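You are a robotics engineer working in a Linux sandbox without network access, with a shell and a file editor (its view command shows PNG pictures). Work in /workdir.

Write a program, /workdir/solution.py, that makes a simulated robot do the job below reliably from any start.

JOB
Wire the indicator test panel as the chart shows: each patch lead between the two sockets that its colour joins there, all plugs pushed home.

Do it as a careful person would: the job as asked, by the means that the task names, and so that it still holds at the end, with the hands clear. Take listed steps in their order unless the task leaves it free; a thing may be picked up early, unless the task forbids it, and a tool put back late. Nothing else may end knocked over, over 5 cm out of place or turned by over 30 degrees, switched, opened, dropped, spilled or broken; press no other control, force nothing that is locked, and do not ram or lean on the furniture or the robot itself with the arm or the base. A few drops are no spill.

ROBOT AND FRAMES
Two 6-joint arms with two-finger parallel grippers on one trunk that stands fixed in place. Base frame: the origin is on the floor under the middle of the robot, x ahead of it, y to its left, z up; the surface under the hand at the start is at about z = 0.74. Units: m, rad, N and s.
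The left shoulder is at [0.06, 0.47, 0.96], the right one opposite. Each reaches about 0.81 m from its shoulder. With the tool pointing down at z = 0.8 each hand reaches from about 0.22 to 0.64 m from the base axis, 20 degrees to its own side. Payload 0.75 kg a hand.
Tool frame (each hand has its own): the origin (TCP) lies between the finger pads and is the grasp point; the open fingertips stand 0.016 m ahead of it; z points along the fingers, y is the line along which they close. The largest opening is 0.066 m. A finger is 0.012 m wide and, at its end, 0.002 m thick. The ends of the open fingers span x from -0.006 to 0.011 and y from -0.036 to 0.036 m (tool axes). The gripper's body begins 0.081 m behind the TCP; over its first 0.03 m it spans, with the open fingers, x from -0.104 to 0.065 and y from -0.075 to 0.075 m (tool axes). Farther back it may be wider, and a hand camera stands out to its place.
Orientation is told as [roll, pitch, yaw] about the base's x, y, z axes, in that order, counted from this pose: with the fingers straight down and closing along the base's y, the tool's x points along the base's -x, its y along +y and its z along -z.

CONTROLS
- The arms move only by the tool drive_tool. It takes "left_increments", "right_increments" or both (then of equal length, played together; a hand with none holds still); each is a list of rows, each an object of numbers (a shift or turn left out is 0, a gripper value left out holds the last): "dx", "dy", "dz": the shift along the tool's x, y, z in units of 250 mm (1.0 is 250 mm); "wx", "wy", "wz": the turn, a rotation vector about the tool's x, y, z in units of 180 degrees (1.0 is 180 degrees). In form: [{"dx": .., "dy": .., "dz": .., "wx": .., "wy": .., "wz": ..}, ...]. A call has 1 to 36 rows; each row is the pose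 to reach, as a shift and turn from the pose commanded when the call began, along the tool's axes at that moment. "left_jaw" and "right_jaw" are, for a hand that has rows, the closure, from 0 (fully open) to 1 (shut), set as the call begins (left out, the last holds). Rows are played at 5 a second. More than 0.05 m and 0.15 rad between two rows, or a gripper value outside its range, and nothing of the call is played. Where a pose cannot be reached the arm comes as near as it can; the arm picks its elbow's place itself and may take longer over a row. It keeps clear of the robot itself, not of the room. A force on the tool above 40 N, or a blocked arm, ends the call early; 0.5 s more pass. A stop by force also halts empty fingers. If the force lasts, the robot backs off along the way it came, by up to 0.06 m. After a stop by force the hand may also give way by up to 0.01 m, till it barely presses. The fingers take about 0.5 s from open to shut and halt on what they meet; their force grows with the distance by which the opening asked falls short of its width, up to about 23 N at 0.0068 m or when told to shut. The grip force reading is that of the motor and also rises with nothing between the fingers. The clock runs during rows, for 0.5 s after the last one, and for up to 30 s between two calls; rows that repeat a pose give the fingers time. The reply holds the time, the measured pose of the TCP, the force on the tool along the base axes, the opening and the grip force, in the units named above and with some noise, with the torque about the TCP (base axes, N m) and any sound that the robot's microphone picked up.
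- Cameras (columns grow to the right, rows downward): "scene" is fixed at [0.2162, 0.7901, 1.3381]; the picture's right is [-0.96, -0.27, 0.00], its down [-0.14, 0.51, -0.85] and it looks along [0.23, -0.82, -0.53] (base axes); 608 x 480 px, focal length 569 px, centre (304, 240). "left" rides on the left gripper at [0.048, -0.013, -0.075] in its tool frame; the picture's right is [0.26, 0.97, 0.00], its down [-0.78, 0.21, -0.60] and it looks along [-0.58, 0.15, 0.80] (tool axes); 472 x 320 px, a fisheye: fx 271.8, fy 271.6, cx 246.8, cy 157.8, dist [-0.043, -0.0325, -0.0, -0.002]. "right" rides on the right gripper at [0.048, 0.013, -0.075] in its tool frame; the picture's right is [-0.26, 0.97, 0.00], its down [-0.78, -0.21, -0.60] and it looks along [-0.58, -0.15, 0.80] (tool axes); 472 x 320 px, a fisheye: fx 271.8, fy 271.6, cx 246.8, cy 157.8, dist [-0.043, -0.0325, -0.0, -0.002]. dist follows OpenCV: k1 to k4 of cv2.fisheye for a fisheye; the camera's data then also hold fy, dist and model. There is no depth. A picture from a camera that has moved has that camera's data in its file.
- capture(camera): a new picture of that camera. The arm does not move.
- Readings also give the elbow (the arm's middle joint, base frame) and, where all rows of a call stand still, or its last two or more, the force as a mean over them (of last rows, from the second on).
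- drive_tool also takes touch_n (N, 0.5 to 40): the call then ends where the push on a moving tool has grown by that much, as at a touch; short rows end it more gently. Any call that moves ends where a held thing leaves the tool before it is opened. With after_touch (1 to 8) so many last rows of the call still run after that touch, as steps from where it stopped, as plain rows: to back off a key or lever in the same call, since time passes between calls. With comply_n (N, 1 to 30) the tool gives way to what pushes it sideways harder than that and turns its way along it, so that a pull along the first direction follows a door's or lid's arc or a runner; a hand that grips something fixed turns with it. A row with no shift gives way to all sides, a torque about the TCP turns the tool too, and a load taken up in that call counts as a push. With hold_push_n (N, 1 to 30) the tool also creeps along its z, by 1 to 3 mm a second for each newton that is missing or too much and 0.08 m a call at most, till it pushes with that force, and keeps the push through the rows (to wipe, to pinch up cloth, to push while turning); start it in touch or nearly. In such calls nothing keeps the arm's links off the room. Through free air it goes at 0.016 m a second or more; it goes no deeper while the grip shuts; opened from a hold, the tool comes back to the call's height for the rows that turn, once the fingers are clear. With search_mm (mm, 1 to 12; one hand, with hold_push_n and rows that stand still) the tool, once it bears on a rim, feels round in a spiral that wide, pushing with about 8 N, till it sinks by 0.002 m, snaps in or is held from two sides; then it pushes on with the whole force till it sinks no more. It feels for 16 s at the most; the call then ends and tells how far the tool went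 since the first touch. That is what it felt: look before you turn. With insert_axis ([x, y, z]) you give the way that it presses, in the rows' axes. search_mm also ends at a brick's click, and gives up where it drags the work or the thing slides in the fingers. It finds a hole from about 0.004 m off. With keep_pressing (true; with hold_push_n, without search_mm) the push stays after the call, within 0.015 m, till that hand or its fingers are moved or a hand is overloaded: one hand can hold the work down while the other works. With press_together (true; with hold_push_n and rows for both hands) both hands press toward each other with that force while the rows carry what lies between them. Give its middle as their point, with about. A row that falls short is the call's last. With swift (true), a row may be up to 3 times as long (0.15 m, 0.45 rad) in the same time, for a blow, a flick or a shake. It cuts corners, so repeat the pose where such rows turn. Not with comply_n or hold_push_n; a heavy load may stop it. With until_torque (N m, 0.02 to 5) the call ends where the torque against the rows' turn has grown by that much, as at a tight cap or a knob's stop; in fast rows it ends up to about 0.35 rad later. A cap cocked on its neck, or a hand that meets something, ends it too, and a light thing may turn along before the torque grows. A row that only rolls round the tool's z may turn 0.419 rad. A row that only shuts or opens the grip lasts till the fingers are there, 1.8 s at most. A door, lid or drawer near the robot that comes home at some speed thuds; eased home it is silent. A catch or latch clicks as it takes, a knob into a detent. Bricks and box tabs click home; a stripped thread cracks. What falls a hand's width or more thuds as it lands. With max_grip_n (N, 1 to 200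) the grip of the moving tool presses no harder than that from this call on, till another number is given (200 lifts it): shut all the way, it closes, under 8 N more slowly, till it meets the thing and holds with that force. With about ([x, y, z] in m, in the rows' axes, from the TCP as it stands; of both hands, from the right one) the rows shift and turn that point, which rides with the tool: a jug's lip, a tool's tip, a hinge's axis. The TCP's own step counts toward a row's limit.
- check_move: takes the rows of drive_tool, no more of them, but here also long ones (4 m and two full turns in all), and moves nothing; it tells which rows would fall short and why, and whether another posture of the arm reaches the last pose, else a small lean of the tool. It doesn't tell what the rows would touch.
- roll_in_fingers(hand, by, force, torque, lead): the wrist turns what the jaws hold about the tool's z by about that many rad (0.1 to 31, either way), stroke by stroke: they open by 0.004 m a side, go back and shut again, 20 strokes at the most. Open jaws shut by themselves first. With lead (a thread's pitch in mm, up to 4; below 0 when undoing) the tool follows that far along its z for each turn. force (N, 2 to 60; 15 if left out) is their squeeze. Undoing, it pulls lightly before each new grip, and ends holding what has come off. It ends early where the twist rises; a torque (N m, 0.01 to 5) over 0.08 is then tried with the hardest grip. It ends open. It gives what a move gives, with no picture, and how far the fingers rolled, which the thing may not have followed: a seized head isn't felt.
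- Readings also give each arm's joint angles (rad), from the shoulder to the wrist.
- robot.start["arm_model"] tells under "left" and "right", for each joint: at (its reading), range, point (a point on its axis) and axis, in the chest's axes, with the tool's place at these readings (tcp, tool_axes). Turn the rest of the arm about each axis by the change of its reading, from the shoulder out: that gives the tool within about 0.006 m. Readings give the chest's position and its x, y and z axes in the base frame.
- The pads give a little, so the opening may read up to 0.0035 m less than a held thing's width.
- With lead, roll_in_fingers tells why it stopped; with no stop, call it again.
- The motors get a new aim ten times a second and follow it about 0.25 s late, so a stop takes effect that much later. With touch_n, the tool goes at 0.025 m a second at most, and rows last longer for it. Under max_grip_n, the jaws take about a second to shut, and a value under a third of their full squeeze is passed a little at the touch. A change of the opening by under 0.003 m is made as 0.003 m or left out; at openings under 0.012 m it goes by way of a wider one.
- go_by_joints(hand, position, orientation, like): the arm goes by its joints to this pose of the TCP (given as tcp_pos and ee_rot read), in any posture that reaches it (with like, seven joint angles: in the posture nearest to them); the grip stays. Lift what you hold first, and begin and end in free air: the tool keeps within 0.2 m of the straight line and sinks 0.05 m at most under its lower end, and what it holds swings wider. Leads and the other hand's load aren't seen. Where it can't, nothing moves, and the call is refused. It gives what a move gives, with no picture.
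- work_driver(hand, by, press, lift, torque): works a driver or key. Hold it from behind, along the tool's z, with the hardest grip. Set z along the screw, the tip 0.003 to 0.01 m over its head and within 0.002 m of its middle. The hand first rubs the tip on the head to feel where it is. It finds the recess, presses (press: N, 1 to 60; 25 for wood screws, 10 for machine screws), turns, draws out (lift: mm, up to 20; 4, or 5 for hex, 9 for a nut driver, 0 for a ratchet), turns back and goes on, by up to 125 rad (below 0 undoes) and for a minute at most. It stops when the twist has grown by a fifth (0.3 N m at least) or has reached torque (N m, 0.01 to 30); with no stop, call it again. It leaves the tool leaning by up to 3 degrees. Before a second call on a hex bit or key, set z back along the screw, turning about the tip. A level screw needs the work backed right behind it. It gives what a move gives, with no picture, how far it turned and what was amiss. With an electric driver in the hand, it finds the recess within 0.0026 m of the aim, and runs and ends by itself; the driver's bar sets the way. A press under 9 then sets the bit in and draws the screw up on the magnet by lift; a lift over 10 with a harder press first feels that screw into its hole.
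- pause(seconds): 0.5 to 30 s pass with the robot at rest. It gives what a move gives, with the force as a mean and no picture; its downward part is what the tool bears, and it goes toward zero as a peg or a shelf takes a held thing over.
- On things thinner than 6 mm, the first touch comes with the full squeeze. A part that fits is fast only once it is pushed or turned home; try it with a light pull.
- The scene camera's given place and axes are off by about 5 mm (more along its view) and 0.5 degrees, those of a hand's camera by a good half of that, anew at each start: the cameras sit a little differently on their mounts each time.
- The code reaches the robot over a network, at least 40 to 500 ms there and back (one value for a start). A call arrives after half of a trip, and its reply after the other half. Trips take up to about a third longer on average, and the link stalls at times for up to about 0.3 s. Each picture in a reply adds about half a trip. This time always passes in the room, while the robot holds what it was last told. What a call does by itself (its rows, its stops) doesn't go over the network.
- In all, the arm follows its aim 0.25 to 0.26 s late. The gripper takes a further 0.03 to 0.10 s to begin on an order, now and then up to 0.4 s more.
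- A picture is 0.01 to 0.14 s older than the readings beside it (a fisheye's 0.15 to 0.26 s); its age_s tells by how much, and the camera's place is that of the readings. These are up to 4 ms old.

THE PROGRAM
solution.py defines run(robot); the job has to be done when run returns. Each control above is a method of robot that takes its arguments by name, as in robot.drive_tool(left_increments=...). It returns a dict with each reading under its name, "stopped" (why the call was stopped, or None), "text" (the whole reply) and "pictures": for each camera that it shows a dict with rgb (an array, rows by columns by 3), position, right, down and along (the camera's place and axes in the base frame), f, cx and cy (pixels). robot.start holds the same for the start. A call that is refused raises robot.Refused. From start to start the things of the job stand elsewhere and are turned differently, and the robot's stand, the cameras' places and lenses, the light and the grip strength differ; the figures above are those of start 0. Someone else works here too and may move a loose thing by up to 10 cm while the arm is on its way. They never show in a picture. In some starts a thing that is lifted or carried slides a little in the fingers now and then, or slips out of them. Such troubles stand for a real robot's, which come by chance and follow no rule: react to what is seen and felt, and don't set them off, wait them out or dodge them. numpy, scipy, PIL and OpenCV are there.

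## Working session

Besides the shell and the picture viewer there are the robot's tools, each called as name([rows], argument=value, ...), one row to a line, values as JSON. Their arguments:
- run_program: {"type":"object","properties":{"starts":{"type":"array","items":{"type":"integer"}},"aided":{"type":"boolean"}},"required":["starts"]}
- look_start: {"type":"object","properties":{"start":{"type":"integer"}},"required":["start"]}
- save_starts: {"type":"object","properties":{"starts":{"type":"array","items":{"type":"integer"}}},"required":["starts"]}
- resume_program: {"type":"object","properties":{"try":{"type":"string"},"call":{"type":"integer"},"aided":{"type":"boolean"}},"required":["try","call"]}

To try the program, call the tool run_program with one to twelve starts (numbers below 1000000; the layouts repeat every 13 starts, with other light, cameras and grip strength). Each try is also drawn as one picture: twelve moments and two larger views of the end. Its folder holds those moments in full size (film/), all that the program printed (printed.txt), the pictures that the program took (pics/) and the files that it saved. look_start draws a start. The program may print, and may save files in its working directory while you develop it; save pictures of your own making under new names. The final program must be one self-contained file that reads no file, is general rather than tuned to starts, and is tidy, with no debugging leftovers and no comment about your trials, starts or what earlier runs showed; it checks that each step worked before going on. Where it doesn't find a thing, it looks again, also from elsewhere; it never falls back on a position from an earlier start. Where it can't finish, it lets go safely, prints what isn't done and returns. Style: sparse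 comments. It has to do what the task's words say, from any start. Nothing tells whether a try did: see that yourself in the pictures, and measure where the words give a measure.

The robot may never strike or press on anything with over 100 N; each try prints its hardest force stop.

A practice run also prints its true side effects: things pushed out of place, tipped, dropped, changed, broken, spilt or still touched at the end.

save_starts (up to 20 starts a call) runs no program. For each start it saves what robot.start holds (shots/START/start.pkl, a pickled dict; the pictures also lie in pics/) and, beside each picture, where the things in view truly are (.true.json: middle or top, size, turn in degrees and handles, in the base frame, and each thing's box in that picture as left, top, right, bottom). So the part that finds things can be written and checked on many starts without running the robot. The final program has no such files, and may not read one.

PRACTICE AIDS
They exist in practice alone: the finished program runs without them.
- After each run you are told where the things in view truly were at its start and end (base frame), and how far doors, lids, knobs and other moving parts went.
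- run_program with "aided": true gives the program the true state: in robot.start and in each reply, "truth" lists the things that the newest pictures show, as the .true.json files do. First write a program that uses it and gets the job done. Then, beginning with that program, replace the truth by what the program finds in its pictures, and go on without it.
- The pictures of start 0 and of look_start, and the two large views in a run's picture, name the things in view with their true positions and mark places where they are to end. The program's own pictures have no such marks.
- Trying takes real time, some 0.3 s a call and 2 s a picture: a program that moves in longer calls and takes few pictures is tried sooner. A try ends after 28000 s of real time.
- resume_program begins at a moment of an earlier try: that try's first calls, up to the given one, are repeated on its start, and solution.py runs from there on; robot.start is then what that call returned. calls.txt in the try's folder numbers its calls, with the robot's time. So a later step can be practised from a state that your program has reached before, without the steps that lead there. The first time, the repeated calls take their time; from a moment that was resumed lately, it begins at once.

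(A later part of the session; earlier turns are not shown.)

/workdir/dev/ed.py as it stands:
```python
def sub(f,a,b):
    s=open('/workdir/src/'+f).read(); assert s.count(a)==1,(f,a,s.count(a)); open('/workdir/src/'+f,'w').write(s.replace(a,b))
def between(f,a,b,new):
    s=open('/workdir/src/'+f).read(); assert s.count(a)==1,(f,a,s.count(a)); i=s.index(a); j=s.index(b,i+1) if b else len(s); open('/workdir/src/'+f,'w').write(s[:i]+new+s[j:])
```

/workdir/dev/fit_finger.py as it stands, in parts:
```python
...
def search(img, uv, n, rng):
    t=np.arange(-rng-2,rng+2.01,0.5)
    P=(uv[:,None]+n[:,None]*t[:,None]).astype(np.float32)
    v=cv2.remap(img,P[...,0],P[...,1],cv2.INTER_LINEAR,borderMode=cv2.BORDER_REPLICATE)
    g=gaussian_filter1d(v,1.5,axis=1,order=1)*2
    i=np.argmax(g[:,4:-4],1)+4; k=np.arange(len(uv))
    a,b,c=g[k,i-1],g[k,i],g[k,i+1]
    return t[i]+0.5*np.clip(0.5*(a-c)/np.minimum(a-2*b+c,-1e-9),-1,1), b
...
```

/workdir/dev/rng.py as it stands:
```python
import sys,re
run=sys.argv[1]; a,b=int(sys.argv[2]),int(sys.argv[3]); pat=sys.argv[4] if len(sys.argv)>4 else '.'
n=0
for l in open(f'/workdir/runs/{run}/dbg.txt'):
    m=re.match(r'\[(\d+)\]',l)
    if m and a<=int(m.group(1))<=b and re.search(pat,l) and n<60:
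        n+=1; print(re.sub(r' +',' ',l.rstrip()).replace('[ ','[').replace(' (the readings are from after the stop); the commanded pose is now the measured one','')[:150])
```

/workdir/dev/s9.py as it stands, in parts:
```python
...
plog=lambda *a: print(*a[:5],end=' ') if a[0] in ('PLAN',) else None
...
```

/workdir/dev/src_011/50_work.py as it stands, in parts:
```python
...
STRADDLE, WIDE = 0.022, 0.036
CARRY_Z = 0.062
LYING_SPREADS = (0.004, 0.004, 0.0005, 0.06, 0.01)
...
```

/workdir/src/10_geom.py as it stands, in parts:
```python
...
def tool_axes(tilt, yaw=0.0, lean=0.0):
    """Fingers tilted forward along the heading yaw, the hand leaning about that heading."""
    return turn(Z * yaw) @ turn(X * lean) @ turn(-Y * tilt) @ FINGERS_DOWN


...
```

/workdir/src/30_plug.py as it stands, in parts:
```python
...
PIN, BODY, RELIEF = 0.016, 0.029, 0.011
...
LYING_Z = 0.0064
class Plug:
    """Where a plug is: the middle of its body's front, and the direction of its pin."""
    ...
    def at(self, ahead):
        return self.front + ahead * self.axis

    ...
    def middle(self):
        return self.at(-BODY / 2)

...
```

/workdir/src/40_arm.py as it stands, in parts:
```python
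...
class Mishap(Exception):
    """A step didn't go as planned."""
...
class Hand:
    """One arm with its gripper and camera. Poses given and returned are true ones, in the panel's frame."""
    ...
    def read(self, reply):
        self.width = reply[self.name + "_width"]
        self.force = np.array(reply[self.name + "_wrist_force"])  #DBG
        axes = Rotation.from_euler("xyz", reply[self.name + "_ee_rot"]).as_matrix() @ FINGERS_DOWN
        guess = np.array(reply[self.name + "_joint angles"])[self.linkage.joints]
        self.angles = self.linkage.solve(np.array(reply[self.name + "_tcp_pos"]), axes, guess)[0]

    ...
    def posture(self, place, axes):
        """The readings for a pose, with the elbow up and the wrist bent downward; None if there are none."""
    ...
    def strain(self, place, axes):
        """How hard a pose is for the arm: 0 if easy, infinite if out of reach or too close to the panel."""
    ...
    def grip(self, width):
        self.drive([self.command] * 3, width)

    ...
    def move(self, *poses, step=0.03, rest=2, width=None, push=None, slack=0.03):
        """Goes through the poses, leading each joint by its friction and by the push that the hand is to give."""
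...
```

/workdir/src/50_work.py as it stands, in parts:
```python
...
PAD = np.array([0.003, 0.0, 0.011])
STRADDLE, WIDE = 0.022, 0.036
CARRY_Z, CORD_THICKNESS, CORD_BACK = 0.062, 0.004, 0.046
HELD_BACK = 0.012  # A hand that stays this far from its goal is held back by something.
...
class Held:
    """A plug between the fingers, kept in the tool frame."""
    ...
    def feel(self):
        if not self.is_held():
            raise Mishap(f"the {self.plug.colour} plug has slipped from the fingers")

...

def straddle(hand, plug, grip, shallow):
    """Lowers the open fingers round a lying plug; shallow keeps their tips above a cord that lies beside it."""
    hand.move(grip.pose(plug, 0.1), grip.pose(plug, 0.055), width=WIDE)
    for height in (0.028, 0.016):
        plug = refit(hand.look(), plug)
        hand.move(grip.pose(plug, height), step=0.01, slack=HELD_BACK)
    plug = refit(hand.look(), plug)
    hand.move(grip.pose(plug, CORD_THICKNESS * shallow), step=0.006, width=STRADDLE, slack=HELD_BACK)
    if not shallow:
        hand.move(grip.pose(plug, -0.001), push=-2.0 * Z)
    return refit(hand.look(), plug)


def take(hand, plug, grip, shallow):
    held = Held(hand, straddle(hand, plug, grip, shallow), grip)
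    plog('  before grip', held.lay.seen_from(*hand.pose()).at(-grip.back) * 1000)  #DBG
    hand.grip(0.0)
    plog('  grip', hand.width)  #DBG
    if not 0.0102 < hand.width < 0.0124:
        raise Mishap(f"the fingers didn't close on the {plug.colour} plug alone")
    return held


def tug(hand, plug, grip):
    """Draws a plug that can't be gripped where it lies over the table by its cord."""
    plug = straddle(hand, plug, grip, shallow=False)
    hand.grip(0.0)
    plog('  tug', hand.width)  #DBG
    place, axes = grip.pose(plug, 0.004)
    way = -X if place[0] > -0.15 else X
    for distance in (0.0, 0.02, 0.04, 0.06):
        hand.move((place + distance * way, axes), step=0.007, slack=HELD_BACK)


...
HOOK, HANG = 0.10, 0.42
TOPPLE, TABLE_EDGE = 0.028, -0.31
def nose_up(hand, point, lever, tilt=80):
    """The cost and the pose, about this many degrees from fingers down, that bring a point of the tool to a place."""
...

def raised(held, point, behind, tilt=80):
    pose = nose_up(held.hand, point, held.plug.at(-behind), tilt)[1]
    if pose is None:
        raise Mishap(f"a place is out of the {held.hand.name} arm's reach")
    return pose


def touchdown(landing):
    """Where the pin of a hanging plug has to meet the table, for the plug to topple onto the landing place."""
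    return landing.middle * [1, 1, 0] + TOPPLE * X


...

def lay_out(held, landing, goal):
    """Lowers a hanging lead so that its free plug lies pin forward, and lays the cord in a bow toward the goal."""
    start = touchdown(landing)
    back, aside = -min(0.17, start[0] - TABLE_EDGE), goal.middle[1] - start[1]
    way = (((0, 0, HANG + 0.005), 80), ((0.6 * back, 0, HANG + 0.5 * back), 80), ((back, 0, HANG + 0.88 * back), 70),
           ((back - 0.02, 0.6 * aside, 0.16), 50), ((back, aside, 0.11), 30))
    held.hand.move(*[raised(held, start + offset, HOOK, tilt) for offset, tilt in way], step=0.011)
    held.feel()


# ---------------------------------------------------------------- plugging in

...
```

View /workdir/view/a.png

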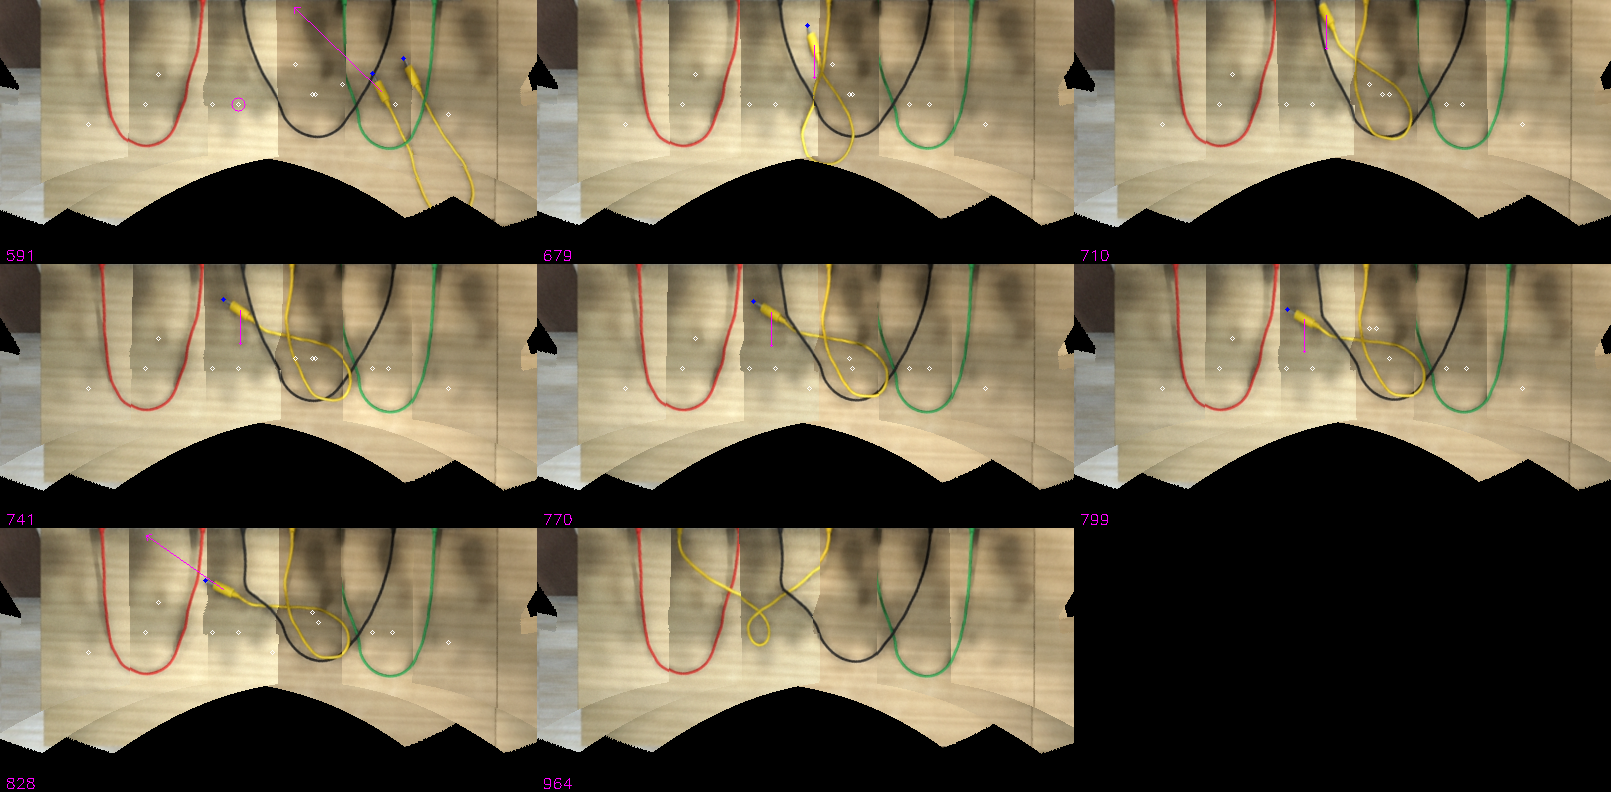

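```bash
cd /workdir; python3 -c "
import cv2,numpy as np
a=cv2.imread('runs/016_start67/maps.png'); b=cv2.imread('runs/016_start77/maps.png'); h=264
cv2.imwrite('view/a.png',np.vstack([a[:200],a[h:h+200],a[2*h:2*h+200],b[:200],b[h:h+200],b[2*h:2*h+200]]))
"; python3 dev/rng.py 016_start67 192 350 'MOVE|MISHAP|tug|seen r|PLAN|grip|measured|RIDER' | cut -c1-130 | head -50
```

```text
[192] seen red [-41.1 67. ] 28 55 0.013 {'b': 0.19} TRUE [-46.6 69.2 7. ] 28 90
[192] seen red [-54.9 32.7] 40 55 0.021 {'b': 1.06} TRUE [-60.6 34.2 7. ] 40 90
[192] PLAN ryg red 12.3276 [6.8, 8.3] [-19 -27]2.2 [-19 -25]1.0 [-17 -18]0.2 [-19 -15]2.3 [-13 -10]2.2 [-13 -6]1.9 [-10 -4]0.6 [-1
[192] MOVE left red [-43.3 65.8] > None land None tilt/lean [20. -0. 0.] 0.046 False
[202] tug 0.0043
[223] seen red [-98.5 69.9] 28 55 0.013 {'b': 0.3} TRUE [-103.6 72.2 7. ] 28 90
[223] seen red [-55.7 32.5] 41 51 0.017 {'b': 0.82} TRUE [-60.6 35.2 7. ] 41 90
[223] PLAN ryg red 6.5858 [1.2, 9.3] [-19 -27]2.2 [-19 -25]1.0 [-17 -18]0.2 [-19 -15]2.3 [-13 -10]2.1 [-11 -6]2.0 [-10 -4]0.8 [-16
[223] MOVE left red [-100.7 68.7] > (0, array([-14.5, 251.5])) land [-160. 55.] tilt/lean [15. -0. -0.] 0.013 False
[232] before grip [3.8 -0.5 10.1]
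[233] grip 0.0115
[235] measured [-75. 80.2 30.3] yp [29.1 -1. ] x [0.1 0.1 -0.2] 0.5802 1.0 True
[236] STOPPED stopped in row 3 (left hand): the held thing left the tool; the commanded pose is now the measured one
[236] MISHAP the left arm stopped in row 3 (left hand): the held thing left the tool
[264] seen red [-89.3 74.9] 35 55 0.009 {'b': 0.16} TRUE [-94.6 77.2 7. ] 35 90
[264] seen red [-55.4 32.5] 41 52 0.017 {'b': 0.77} TRUE [-60.6 35.2 7. ] 41 90
[264] PLAN ryg red 7.7255 [2.3, 9.1] [-19 -27]2.2 [-19 -25]1.0 [-17 -18]0.2 [-19 -15]2.2 [-13 -10]2.1 [-11 -6]2.0 [-10 -4]0.8 [-16
[264] MOVE left red [-91.3 73.5] > (0, array([-14.5, 251.5])) land [-160. 55.] tilt/lean [15. -0. -0.] 0.009 False
[272] before grip [4.5 -0.4 15.3]
[273] grip 0.0113
[275] measured [-65.3 89.6 22.7] yp [35.2 -1.3] x [-0.2 0.2 -0. ] 0.3499 1.0 True
[290] STOPPED stopped in row 1 (left hand): the held thing left the tool; the commanded pose is now the measured one
[290] MISHAP the left arm stopped in row 1 (left hand): the held thing left the tool
[317] seen red [-33.9 23.4] -53 55 0.009 {'b': 0.46} TRUE [-38.6 26.2 7. ] -53 90
[317] PLAN ryg red 15.1016 [8.4] [-19 -27]2.2 [-19 -25]1.0 [-17 -18]0.2 [-19 -15]1.9 [-13 -10]1.9 [-13 -9]1.9 [-10 -4]1.0 [-16 5]0
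[317] MOVE left red [-35.4 25.4] > None land None tilt/lean [20. -0. 0.] 0.046 False
[327] tug 0.0019
[348] seen red [-91. 19.4] -59 55 0.021 {'b': 0.16} TRUE [-96.6 22.2 7. ] -60 90
[348] PLAN ryg red 7.4559 [2.1] [-19 -27]2.2 [-19 -25]1.0 [-17 -18]0.2 [-19 -15]1.9 [-13 -10]1.9 [-13 -9]1.9 [-10 -4]1.0 [-16 5]0.
[348] MOVE left red [-92.3 21.5] > (0, array([-14.5, 251.5])) land [-160. 55.] tilt/lean [15. -0. -0.] 0.021 False
```

View /workdir/view/a.png

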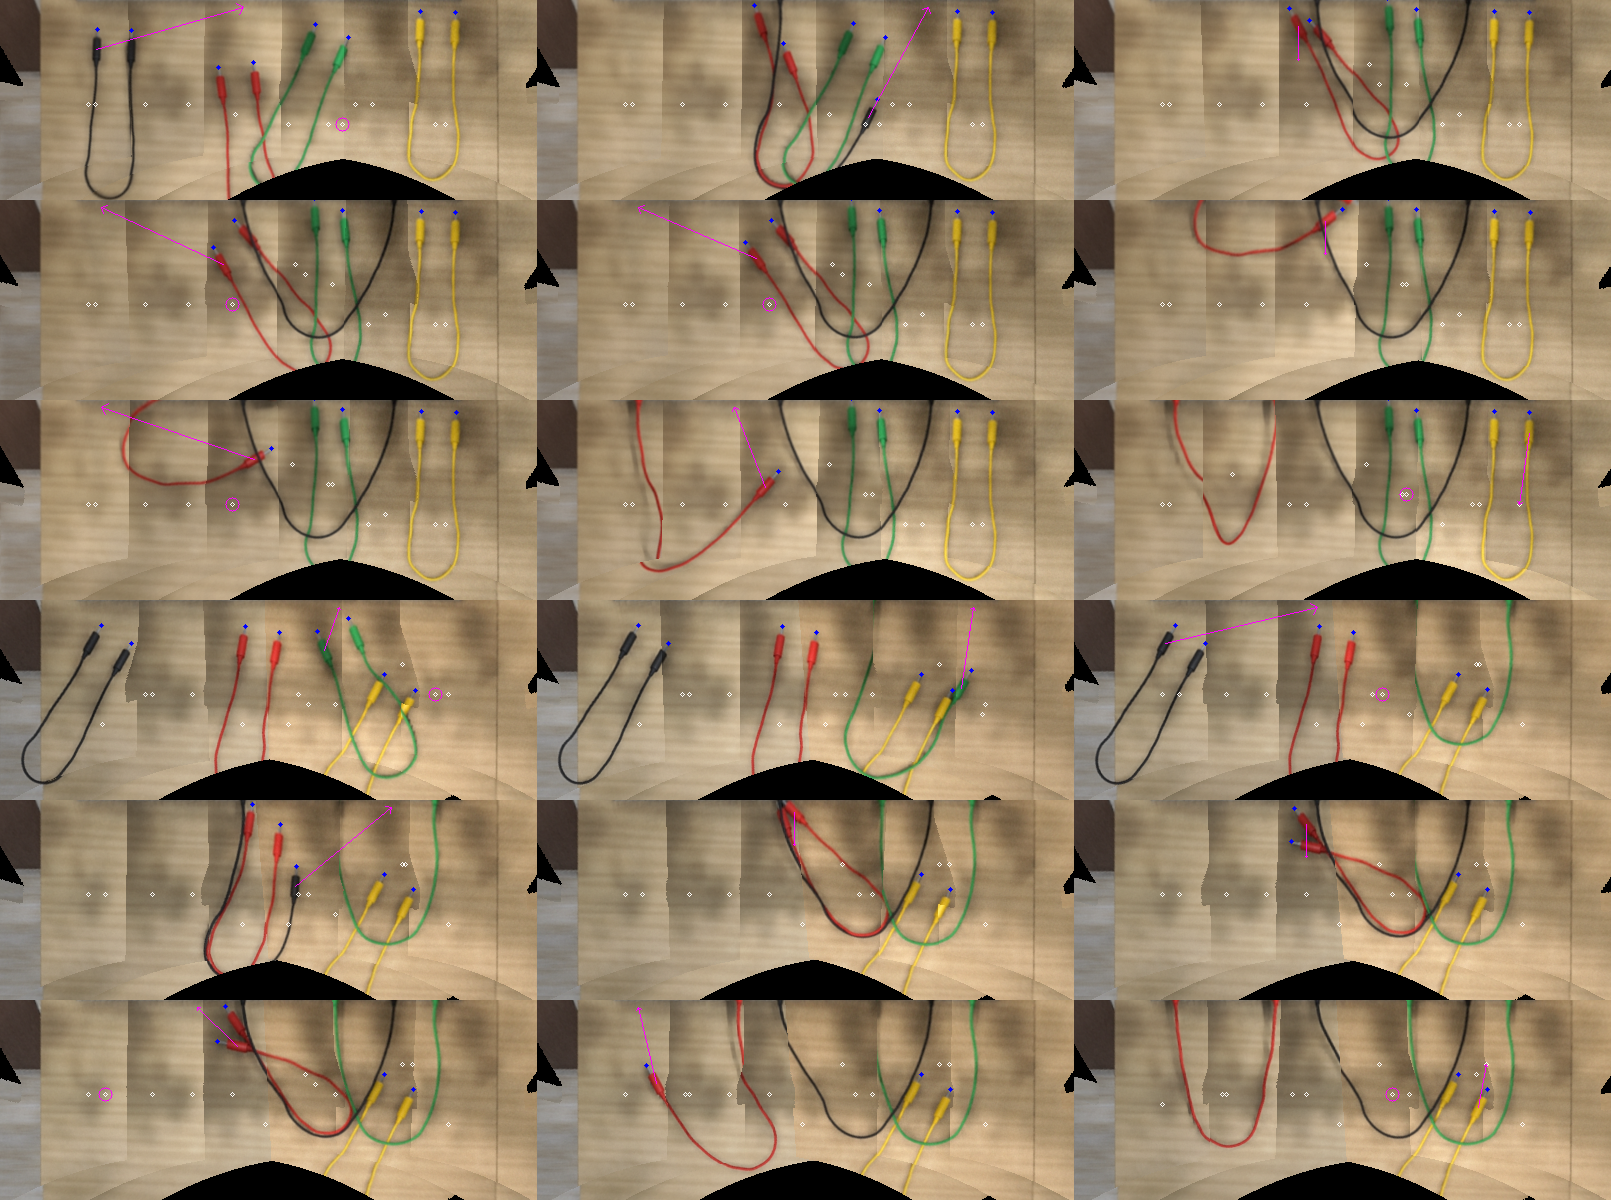

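```bash
cd /workdir; python3 - <<'E'
import re,glob
for f in sorted(glob.glob('runs/01[3-6]*/dbg.txt')):
    L=open(f).read().split('\n'); out=[]
    for i,l in enumerate(L):
        m=re.match(r'\[(\d+)\] +before grip \[(.*?)\]',l)
        if m:
            z=float(m.group(2).split()[2]); w=next((float(x.split()[-1]) for x in L[i:i+3] if re.match(r'\[\d+\] +grip ',x)),-1)
            if z>13.6 or not 0.0102<w<0.0124: out.append('%s:z%.0f w%.1f'%(m.group(1),z,w*1000))
    if out: print(f[5:16],' '.join(out))
E
python3 dev/rng.py 016_start68 575 579 ' go |MISH';python3 dev/rng.py 016_start71 216 220 ' go |MISH'; grep -h 'origin' runs/016_start68/dbg.txt runs/016_start71/dbg.txt
```

```text
013_start28 354:z17 w10.8
013_start30 185:z14 w11.5
013_start31 595:z16 w11.8 773:z14 w11.5 878:z16 w-1000.0 911:z15 w11.3
013_start32 515:z16 w11.3
013_start33 437:z14 w11.3
013_start34 526:z28 w0.0 559:z30 w0.0 593:z23 w0.0
013_start35 944:z96 w0.0
013_start36 457:z22 w0.0 490:z20 w-1000.0 551:z16 w11.6
014_start40 814:z14 w11.7
014_start42 635:z11 w12.5
014_start45 364:z16 w11.4
014_start46 44:z14 w11.5 323:z15 w11.5
014_start47 222:z14 w11.7
016_start67 272:z15 w11.3 833:z17 w11.5
016_start68 493:z15 w11.6
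016_start69 520:z19 w0.0 602:z18 w0.0 721:z18 w0.0 809:z20 w0.0 953:z18 w0.0
016_start71 639:z17 w11.5
016_start72 44:z15 w11.4
016_start75 243:z18 w11.2 594:z15 w11.6
[575] go r [-83.3 -203.2 252.9] err [-0.6 0.1 1.3] [0.3 -0.4 0.3] F [-0.7 2. -6.5] w 0.0113
[576] go r [-83.3 -203.2 267.9] err [-0.3 1. 1.4] [0.1 -0.1 0. ] F [-0.1 0.6 -7.2] w 0.0113
[577] go r [-97.3 -204.1 544.8] err [0.7 -1.7 -1.7] [-0.1 0.3 -0.1] F [0.8 1.4 -5.6] w 0.0113
[578] go r [-102.2 46.1 529.8] err [-1.2 1.8 -3.3] [-0.4 0.1 -0.2] F [-6.1 -18.1 -7.9] w 0.0113
[578] MISHAP a place is out of the right arm's reach
[579] go r [-103.4 47.9 526.5] err [-0.3 0.2 1.4] [-0. -0. 0.2] F [-8.2 -18.3 -8.5] w 0.0113
[216] go r [-78.7 -201.2 253.6] err [-1.7 0.7 -0.3] [0.1 0. 0.4] F [-0.4 0.1 -7.8] w 0.0115
[217] go r [-79.6 -202.4 267.3] err [0.9 0.4 3.2] [-0.1 -0.2 -0.1] F [0.9 2.4 5.1] w 0.0115
[218] go r [-78.6 -201.8 546. ] err [1.1 0.3 -4.4] [-0.5 0.7 -0. ] F [1.9 4.8 -2.3] w 0.0115
[219] go r [-149.7 66.7 530.9] err [-0.4 1. -3. ] [-0.5 0.4 -0.1] F [-5.3 -15.9 -7.5] w 0.0115
[219] MISHAP a place is out of the right arm's reach
[220] go r [-150.1 67.7 527.9] err [-0.1 0.1 0.1] [0. 0. -0.1] F [-5.6 -15.1 -5. ] w 0.0115
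[3] origin [549.4  69.9 740. ] 392 0.9608 [-0.1  0.1 -0.1]
[3] origin [554.7  51.5 740. ] 371 0.9093 [ 0.2 -0.1  0.5]
```

```bash
cd /workdir; cat dev/presses.py; python3 dev/presses.py '016_*' | cut -c1-260 | head -70
```

```text
import sys,glob,re
for f in sorted(glob.glob(f'/workdir/runs/{sys.argv[1]}_*/dbg.txt')):
    out=[]; cur=None; sock=None; hand='?'
    for l in open(f):
        m=re.search(r'\]   go (.)',l)
        if m: hand=m.group(1)
        m=re.search(r'socket (\d) gap',l)
        if m: sock=m.group(1)
        m=re.search(r'press (\S+) miss \[(.*?)\] F \[.*?\] (\S+) TRUE \[.*?\] (-?\d+) (\d+)',l)
        if m:
            mi=[float(x) for x in m.group(2).split()]
            if cur is None: cur=dict(s=sock,h=hand,e='-',rows=[]); out.append(cur)
            cur['rows'].append((int(m.group(1)),mi,float(m.group(3)),int(m.group(4)),int(m.group(5))-90))
        elif 'snap' in l and cur: cur['e']='S'
        elif 'STOPPED' in l and cur: cur['e']=cur['e'].strip('-')+('F' if 'force on' in l else 'L'); cur=None
        elif 'socket' in l or 'MOVE' in l: cur=None
    def fmt(c):
        r=c['rows'][-2] if len(c['rows'])>1 and 'S' in c['e'] else c['rows'][-1]
        return '%s%s:%d%s w%.0f y%+.1f z%+.1f(%d,%d)'%(c['s'],c['h'],c['rows'][-1][0],c['e'],r[2]*1e4,r[1][1],r[1][2],r[3],r[4])
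    print(f.split('/')[-2][-2:],' | '.join(fmt(c) for c in out))
```

```bash
cd /workdir; python3 dev/rng.py 016_start72 590 688 'press|socket|STOPPED|snap' | sed 's/TRUE.*//' | cut -c1-120; python3 - <<'E'
import re,glob,collections
c=collections.Counter()
for f in sorted(glob.glob('/workdir/runs/016*/dbg.txt')):
    L=open(f).read().split('\n'); last=None; out=[]
    for l in L:
        m=re.search(r'press (\S+) miss \[(.*?)\] F \[(.*?)\] \S+ (\w+)',l)
        if m: last=(float(m.group(1)),float(m.group(3).split()[0]),m.group(4)); 
        if m and m.group(4)=='True': out.append('%dS'%last[0]); last=None
        if 'STOPPED' in l and last: out.append('%d%s'%(last[0]+3,'F' if 'force' in l else 'L')); last=None
        if 'MOVE' in l: out.append('|')
    print(f[-15:-8],re.sub(r'(\| ?)+','| ',' '.join(out)))
E
```

```text
[597] press 8.0 miss [7.3 0.3 1.5] F [-11. 5. -1.1] 0.0077 False 
[598] press 11.0 miss [7. 0.1 0.5] F [-25.2 16.6 -3.1] 0.0079 False 
[599] press 14.0 miss [6.9 -0.1 0.7] F [-20.3 8.4 -2.5] 0.007 False 
[600] press 17.0 miss [6.8 -0.2 0.7] F [-17.6 5.9 -4.1] 0.007 False 
[601] press 20.0 miss [6.4 -0.2 0.3] F [-18.7 3.8 -4.2] 0.007 False 
[602] STOPPED stopped in row 10 (left hand): the force on the tool passed its limit at 40 N
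[609] socket 4 gap 5.0902 [-0.1 0.1] [0.6 0.7] 0.95 52 
[618] press 8.0 miss [6.6 0.4 1.6] F [-13.3 4.9 -0.3] 0.0075 False 
[619] press 11.0 miss [6.3 0.4 0.8] F [-18. 8.1 -0.2] 0.0077 False 
[620] press 14.0 miss [6. 0.3 0.4] F [-21.3 10.5 -4.5] 0.0077 False 
[621] press 17.0 miss [5.8 0.2 0.4] F [-26.3 10.8 -6.5] 0.0079 False 
[622] STOPPED stopped in row 15 (left hand): the force on the tool passed its limit at 40 N
[629] socket 4 gap 4.134 [-0.1 0.1] [0.6 0.5] 0.96 53 
[638] press 8.0 miss [5.6 0.4 1.6] F [-9.7 4. -1.2] 0.0077 False 
[639] press 11.0 miss [5.3 0.5 0.9] F [-16.2 6.6 -1.1] 0.0077 False 
[640] press 14.0 miss [5.1 0.3 0.5] F [-22.1 9.7 -7.7] 0.0079 False 
[641] press 17.0 miss [4.6 -0.3 0.4] F [-28.2 13. -7.8] 0.0079 False 
[642] press 20.0 miss [4.3 -0.3 0.3] F [-34.5 17.8 -9. ] 0.0081 False 
[643] press 23.0 miss [5.1 -0. 2.7] F [-4.2 1.6 -0.6] 0.0075 False 
[644] press 26.0 miss [4.7 -0.7 2.9] F [-9.4 5.4 -3.1] 0.0075 False 
[645] press 29.0 miss [4.6 0.7 1.8] F [-0.4 -4.1 -1.7] 0.0077 False 
[646] press 32.0 miss [4.3 -0.2 2.1] F [-12.6 3.9 -2.9] 0.0077 False 
[647] press 35.0 miss [4. -0.2 1.9] F [-23.6 11.2 -3.3] 0.0077 False 
[648] STOPPED stopped in row 4 (left hand): the held thing left the tool; the commanded pose is now the measured one
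[655] socket 4 gap 2.9146 [0.2 0.1] [-0.8 1. ] 0.98 54 
[664] press 8.0 miss [4.1 0.2 2.3] F [-13.8 7.7 -1.1] 0.0077 False 
[665] press 11.0 miss [4. 0.2 0.8] F [-22.6 13.1 -4.2] 0.0079 False 
[666] press 14.0 miss [3.8 0.1 0.3] F [-16.8 5. -5. ] 0.0079 False 
[667] press 17.0 miss [3.5 0.2 0.5] F [-22.6 8.5 -6.5] 0.0081 False 
[668] press 20.0 miss [3.4 0.2 0.5] F [-26.5 12.3 -6.6] 0.0081 False 
[669] press 23.0 miss [3.1 -0. 0.6] F [-29. 10.6 -7.2] 0.0081 False 
[670] STOPPED stopped in row 15 (left hand): the force on the tool passed its limit at 40 N
start66 | 26F 8S | 20F 14S | 14S 14S | 20S | 20S | 14S | 11S
start67 | 26S | 14S | 11S | 14S | 20S | 20S | 23F 23S | 11S 20S
start68 | 14S | 20S | 17S | 11S | 11S 11S | 14S | 11S 11S | 14F 14S 14S 11S
start69 | 8S 8S | 17S | 14S | 20S | 11S 11S | 
start70 | 11S | 17S | 17S | 17S 17S | 26S | 20S | 17S | 14S 17S
start71 | 20S | 23S | 26F 32F 14S 14S 14S | 20S | 14S | 14S | 29F 20S | 17S
start72 | 14S | 20S | 20S | 17S | 23S | 23F 20F 38L 26F | 8S | 17S 17S
start73 | 20S | 20F 14S | 26S 20S 20S | 20S | 29F 11S | 14S | 17L | 20S
start74 | 17S | 17S 17S | 17S | 23S | 11S | 20S | 20S | 17S
start75 | 23F 14S 14S | 38L 20S | 26F 11S | 20S | 23S | 17S | 11S | 20S
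start76 | 32F | 32F 11S 11S | 20S | 14S | 14S | 32F 29F 14S | 14S | 17S 14S 20S
start77 | 29F 29F 11S | 23S | 11L 17S | 14S | 17S | 17S | 29F 17S | 11S 17S
```

```bash
cd /workdir; cp -r src dev/src_016; cat dev/ed.py; cat dev/build.sh; cat dev/s9.py | head -40; python3 - <<'E'
exec(open('/workdir/dev/ed.py').read())
W='50_work.py'
sub(W,'CARRY_Z, CORD_THICKNESS, CORD_BACK = 0.062, 0.004, 0.046','CARRY_Z = 0.062')
sub(W,'''def straddle(hand, plug, grip, shallow):
    """Lowers the open fingers round a lying plug; shallow keeps their tips above a cord that lies beside it."""''','''def straddle(hand, plug, grip):
    """Lowers the open fingers round a lying plug till they touch the table."""''')
sub(W,'''    hand.move(grip.pose(plug, CORD_THICKNESS * shallow), step=0.006, width=STRADDLE, slack=HELD_BACK)
    if not shallow:
        hand.move(grip.pose(plug, -0.001), push=-2.0 * Z)
''','''    hand.move(grip.pose(plug), step=0.006, width=STRADDLE, slack=HELD_BACK)
    hand.move(grip.pose(plug, -0.001), push=-2.0 * Z)
''')
sub(W,'''def take(hand, plug, grip, shallow):
    held = Held(hand, straddle(hand, plug, grip, shallow), grip)''','''def take(hand, plug, grip):
    held = Held(hand, straddle(hand, plug, grip), grip)''')
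sub(W,'''def tug(hand, plug, grip):
    """Draws a plug that can't be gripped where it lies over the table by its cord."""
    plug = straddle(hand, plug, grip, shallow=False)
    hand.grip(0.0)
    plog('  tug', hand.width)  #DBG
    place, axes = grip.pose(plug, 0.004)
    way = -X if place[0] > -0.15 else X
    for distance in (0.0, 0.02, 0.04, 0.06):
        hand.move((place + distance * way, axes), step=0.007, slack=HELD_BACK)
''','''def tug(hand, plug, grip, landing):
    """Draws a plug that can't be taken where it lies over the table by its tail."""
    plug = straddle(hand, plug, grip)
    hand.grip(0.0)
    plog('  tug', hand.width)  #DBG
    start = grip.pose(plug, 0.004)
    for pose in [start] + between(start, grip.pose(landing, 0.004), 0.015, 0.1):
        hand.move(pose, step=0.007, slack=HELD_BACK)
''')
between(W,'def lay_out(held, landing, goal):','# ---------------------------------------------------------------- plugging in','''def laying_way(landing, aside):
    """The top of a hanging lead, and the hand's tilt, as its free plug topples and its cord is laid in a bow to the side."""
    start = touchdown(landing)
    back = -min(0.17, start[0] - TABLE_EDGE)
    way = (((0, 0, HANG + 0.005), 80), ((0.6 * back, 0, HANG + 0.5 * back), 80), ((back, 0, HANG + 0.88 * back), 70),
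           ((back - 0.02, 0.6 * aside, 0.16), 50), ((back, aside, 0.11), 30))
    return [(start + offset, tilt) for offset, tilt in way]


def lay_out(held, landing, goal):
    way = laying_way(landing, goal.middle[1] - landing.middle[1])
    held.hand.move(*[raised(held, point, HOOK, tilt) for point, tilt in way], step=0.011)
    held.feel()


''')
sub(W,'''def raised(held, point, behind, tilt=80):
    pose = nose_up(held.hand, point, held.plug.at(-behind), tilt)[1]
    if pose is None:
        raise Mishap(f"a place is out of the {held.hand.name} arm's reach")
    return pose
''','''def raised(held, point, behind, tilt=80):
    """The pose that brings a point behind the held plug's front to a place, or as near to it as the arm reaches."""
    hand = held.hand
    for short in np.arange(0, 0.09, 0.01):
        pose = nose_up(hand, point + short * hand.side * Y, held.plug.at(-behind), tilt)[1]
        if pose:
            if short: plog('  SHORT of', point * 1000, short)  #DBG
            return pose
    raise Mishap(f"a place is out of the {hand.name} arm's reach")
''')
E
cat > dev/y1.py <<'E'
exec(open('/workdir/dev/lib.py').read())
log=pickle.load(open('runs/016_start68/log.pkl','rb'))
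class R: start=log[0][2]
h=Hand(R,'right',set()); h.origin=np.array([0.5494,0.0699,0.74])
lever=PAD-(HOOK-0.013)*tool_axes(np.radians(20)).T@X
for x in (-0.1,-0.14,-0.19):
  for y in (-0.05,-0.02,0.01,0.03,0.05):
    p=Plug('y',[x+BODY/2,y,LYING_Z],X)
    print(x,y,[round(nose_up(h,q,lever,t)[0],1) for q,t in laying_way(p,-0.0385-y)])
E
python3 dev/y1.py
```

```text
def sub(f,a,b):
    s=open('/workdir/src/'+f).read(); assert s.count(a)==1,(f,a,s.count(a)); open('/workdir/src/'+f,'w').write(s.replace(a,b))
def between(f,a,b,new):
    s=open('/workdir/src/'+f).read(); assert s.count(a)==1,(f,a,s.count(a)); i=s.index(a); j=s.index(b,i+1) if b else len(s); open('/workdir/src/'+f,'w').write(s[:i]+new+s[j:])
#!/bin/bash
# build.sh "extra files" [run call]
cd /workdir
cat src/*.py $1 dev/hook.py > solution.py
if [ -n "$2" ]; then echo "RESUME = ('/workdir/runs/$2/log.pkl', $3)" >> solution.py; else echo "RESUME = None" >> solution.py; fi
python3 -c "import solution"
exec(open('/workdir/dev/lib.py').read())
plog=lambda *a: print(*a[:5],end=' ') if a[0] in ('PLAN',) else None
note_plan=lambda *a: None
for s,st,o,vds in pickle.load(open('dev/first.pkl','rb')):
    class R: start=st
    j=Job(R); j.set_origin(o); t0=time.time()
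    j.sockets=[Socket(n,c) for n,c in enumerate('red yellow red black yellow green black green'.split())]; j.leads=[Lead(c,j.sockets) for c in COLOURS]
    tables=[]
    for d in vds:
        v=View.__new__(View); v.__dict__.update(d); tables.append(TableView(v))
    j.survey=lambda st: list(tables)
    lead,m=j.next_move(False); order=best_order(j.leads,j.hands)
    print(s,(j.origin*100)[:2],round(time.time()-t0,1),'s; hind',[round(float(min(hindrance(p,j.leads,order[:i]) for p in l.loose)),1) for i,l in enumerate(order)])
    for l in j.leads:
        r=Route(l,j.hands,j.free_spots(tables,l.colour)); m=cheapest(r.next_move(p) for p in l.loose)
        print('   ',l.colour[0],round(m.cost,1),m.hand.name[0],(m.start.plug.middle[:2]*100).round(),'>',m.goal.socket if m.goal.socket is not None else round(m.goal.y*100),'land',(m.landing.plug.middle[:2]*100).round(),round(float(m.landing.doubt),1),end='')
    print()
print([round(l.loop[:,0].min(),3) for l in j.leads])
-0.1 -0.05 [0.8, 0.3, 0.0, 0.1, 0.4]
-0.1 -0.02 [inf, 0.5, 0.0, 0.1, 0.4]
-0.1 0.01 [1.8, 0.6, 0.1, 0.1, 0.4]
-0.1 0.03 [inf, 0.6, 0.2, 0.2, 0.4]
-0.1 0.05 [inf, 0.7, 0.3, 0.2, 0.4]
-0.14 -0.05 [0.4, 0.3, 0.2, 0.0, 0.2]
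-0.14 -0.02 [0.8, 0.4, 0.3, 0.1, 0.2]
-0.14 0.01 [inf, 0.5, 0.4, 0.1, 0.2]
-0.14 0.03 [1.7, 0.5, 0.6, 0.1, 0.2]
-0.14 0.05 [2.2, 0.6, 0.9, 0.2, 0.2]
-0.19 -0.05 [0.3, 0.3, 0.6, 0.0, 0.2]
-0.19 -0.02 [0.4, 0.3, 0.7, 0.1, 0.2]
-0.19 0.01 [0.7, 0.5, 1.1, 0.1, 0.2]
-0.19 0.03 [1.4, 0.6, 2.1, 0.1, 0.2]
-0.19 0.05 [1.7, 1.1, 1.4, 0.1, 0.2]
```

```bash
cd /workdir; cat >> dev/y1.py <<'E'
print(h.linkage.limits.T)
for y in (-0.05,-0.02,0.01,0.03):
    p=Plug('y',[-0.1+BODY/2,y,LYING_Z],X); point=laying_way(p,0)[0][0]
    offset = h.origin + point - h.linkage.points[1]
    for degrees in (50,60,70,80,90):
        axes = tool_axes(np.radians(degrees), np.arctan2(offset[1], offset[0]) * (degrees - 20) / 75)
        a=h.posture(point-axes@lever,axes)
        print(y,degrees,None if a is None else ' '.join('%.2f'%v for v in a),round(h.strain(point-axes@lever,axes),2))
print(h.linkage.straight_elbow)
E
python3 dev/y1.py | tail -24
```

```text
-0.19 0.05 [1.7, 1.1, 1.4, 0.1, 0.2]
[[-3.1 -1.8  0.  -3.1 -1.8 -3.1]
 [ 3.1  1.2  3.1  3.1  2.2  3.1]]
-0.05 50 None inf
-0.05 60 None inf
-0.05 70 None inf
-0.05 80 0.92 0.50 0.79 -0.48 0.52 0.46 0.8
-0.05 90 0.89 0.37 1.09 -0.64 0.13 0.64 inf
-0.02 50 None inf
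-0.02 60 None inf
-0.02 70 None inf
-0.02 80 0.95 0.67 0.49 -0.40 0.63 0.37 inf
-0.02 90 0.92 0.48 0.93 -0.45 0.19 0.44 inf
0.01 50 None inf
0.01 60 None inf
0.01 70 None inf
0.01 80 None inf
0.01 90 0.94 0.61 0.70 -0.31 0.27 0.30 1.62
0.03 50 None inf
0.03 60 None inf
0.03 70 None inf
0.03 80 None inf
0.03 90 0.96 0.74 0.46 -0.23 0.38 0.21 inf
0.19612724055428066
```

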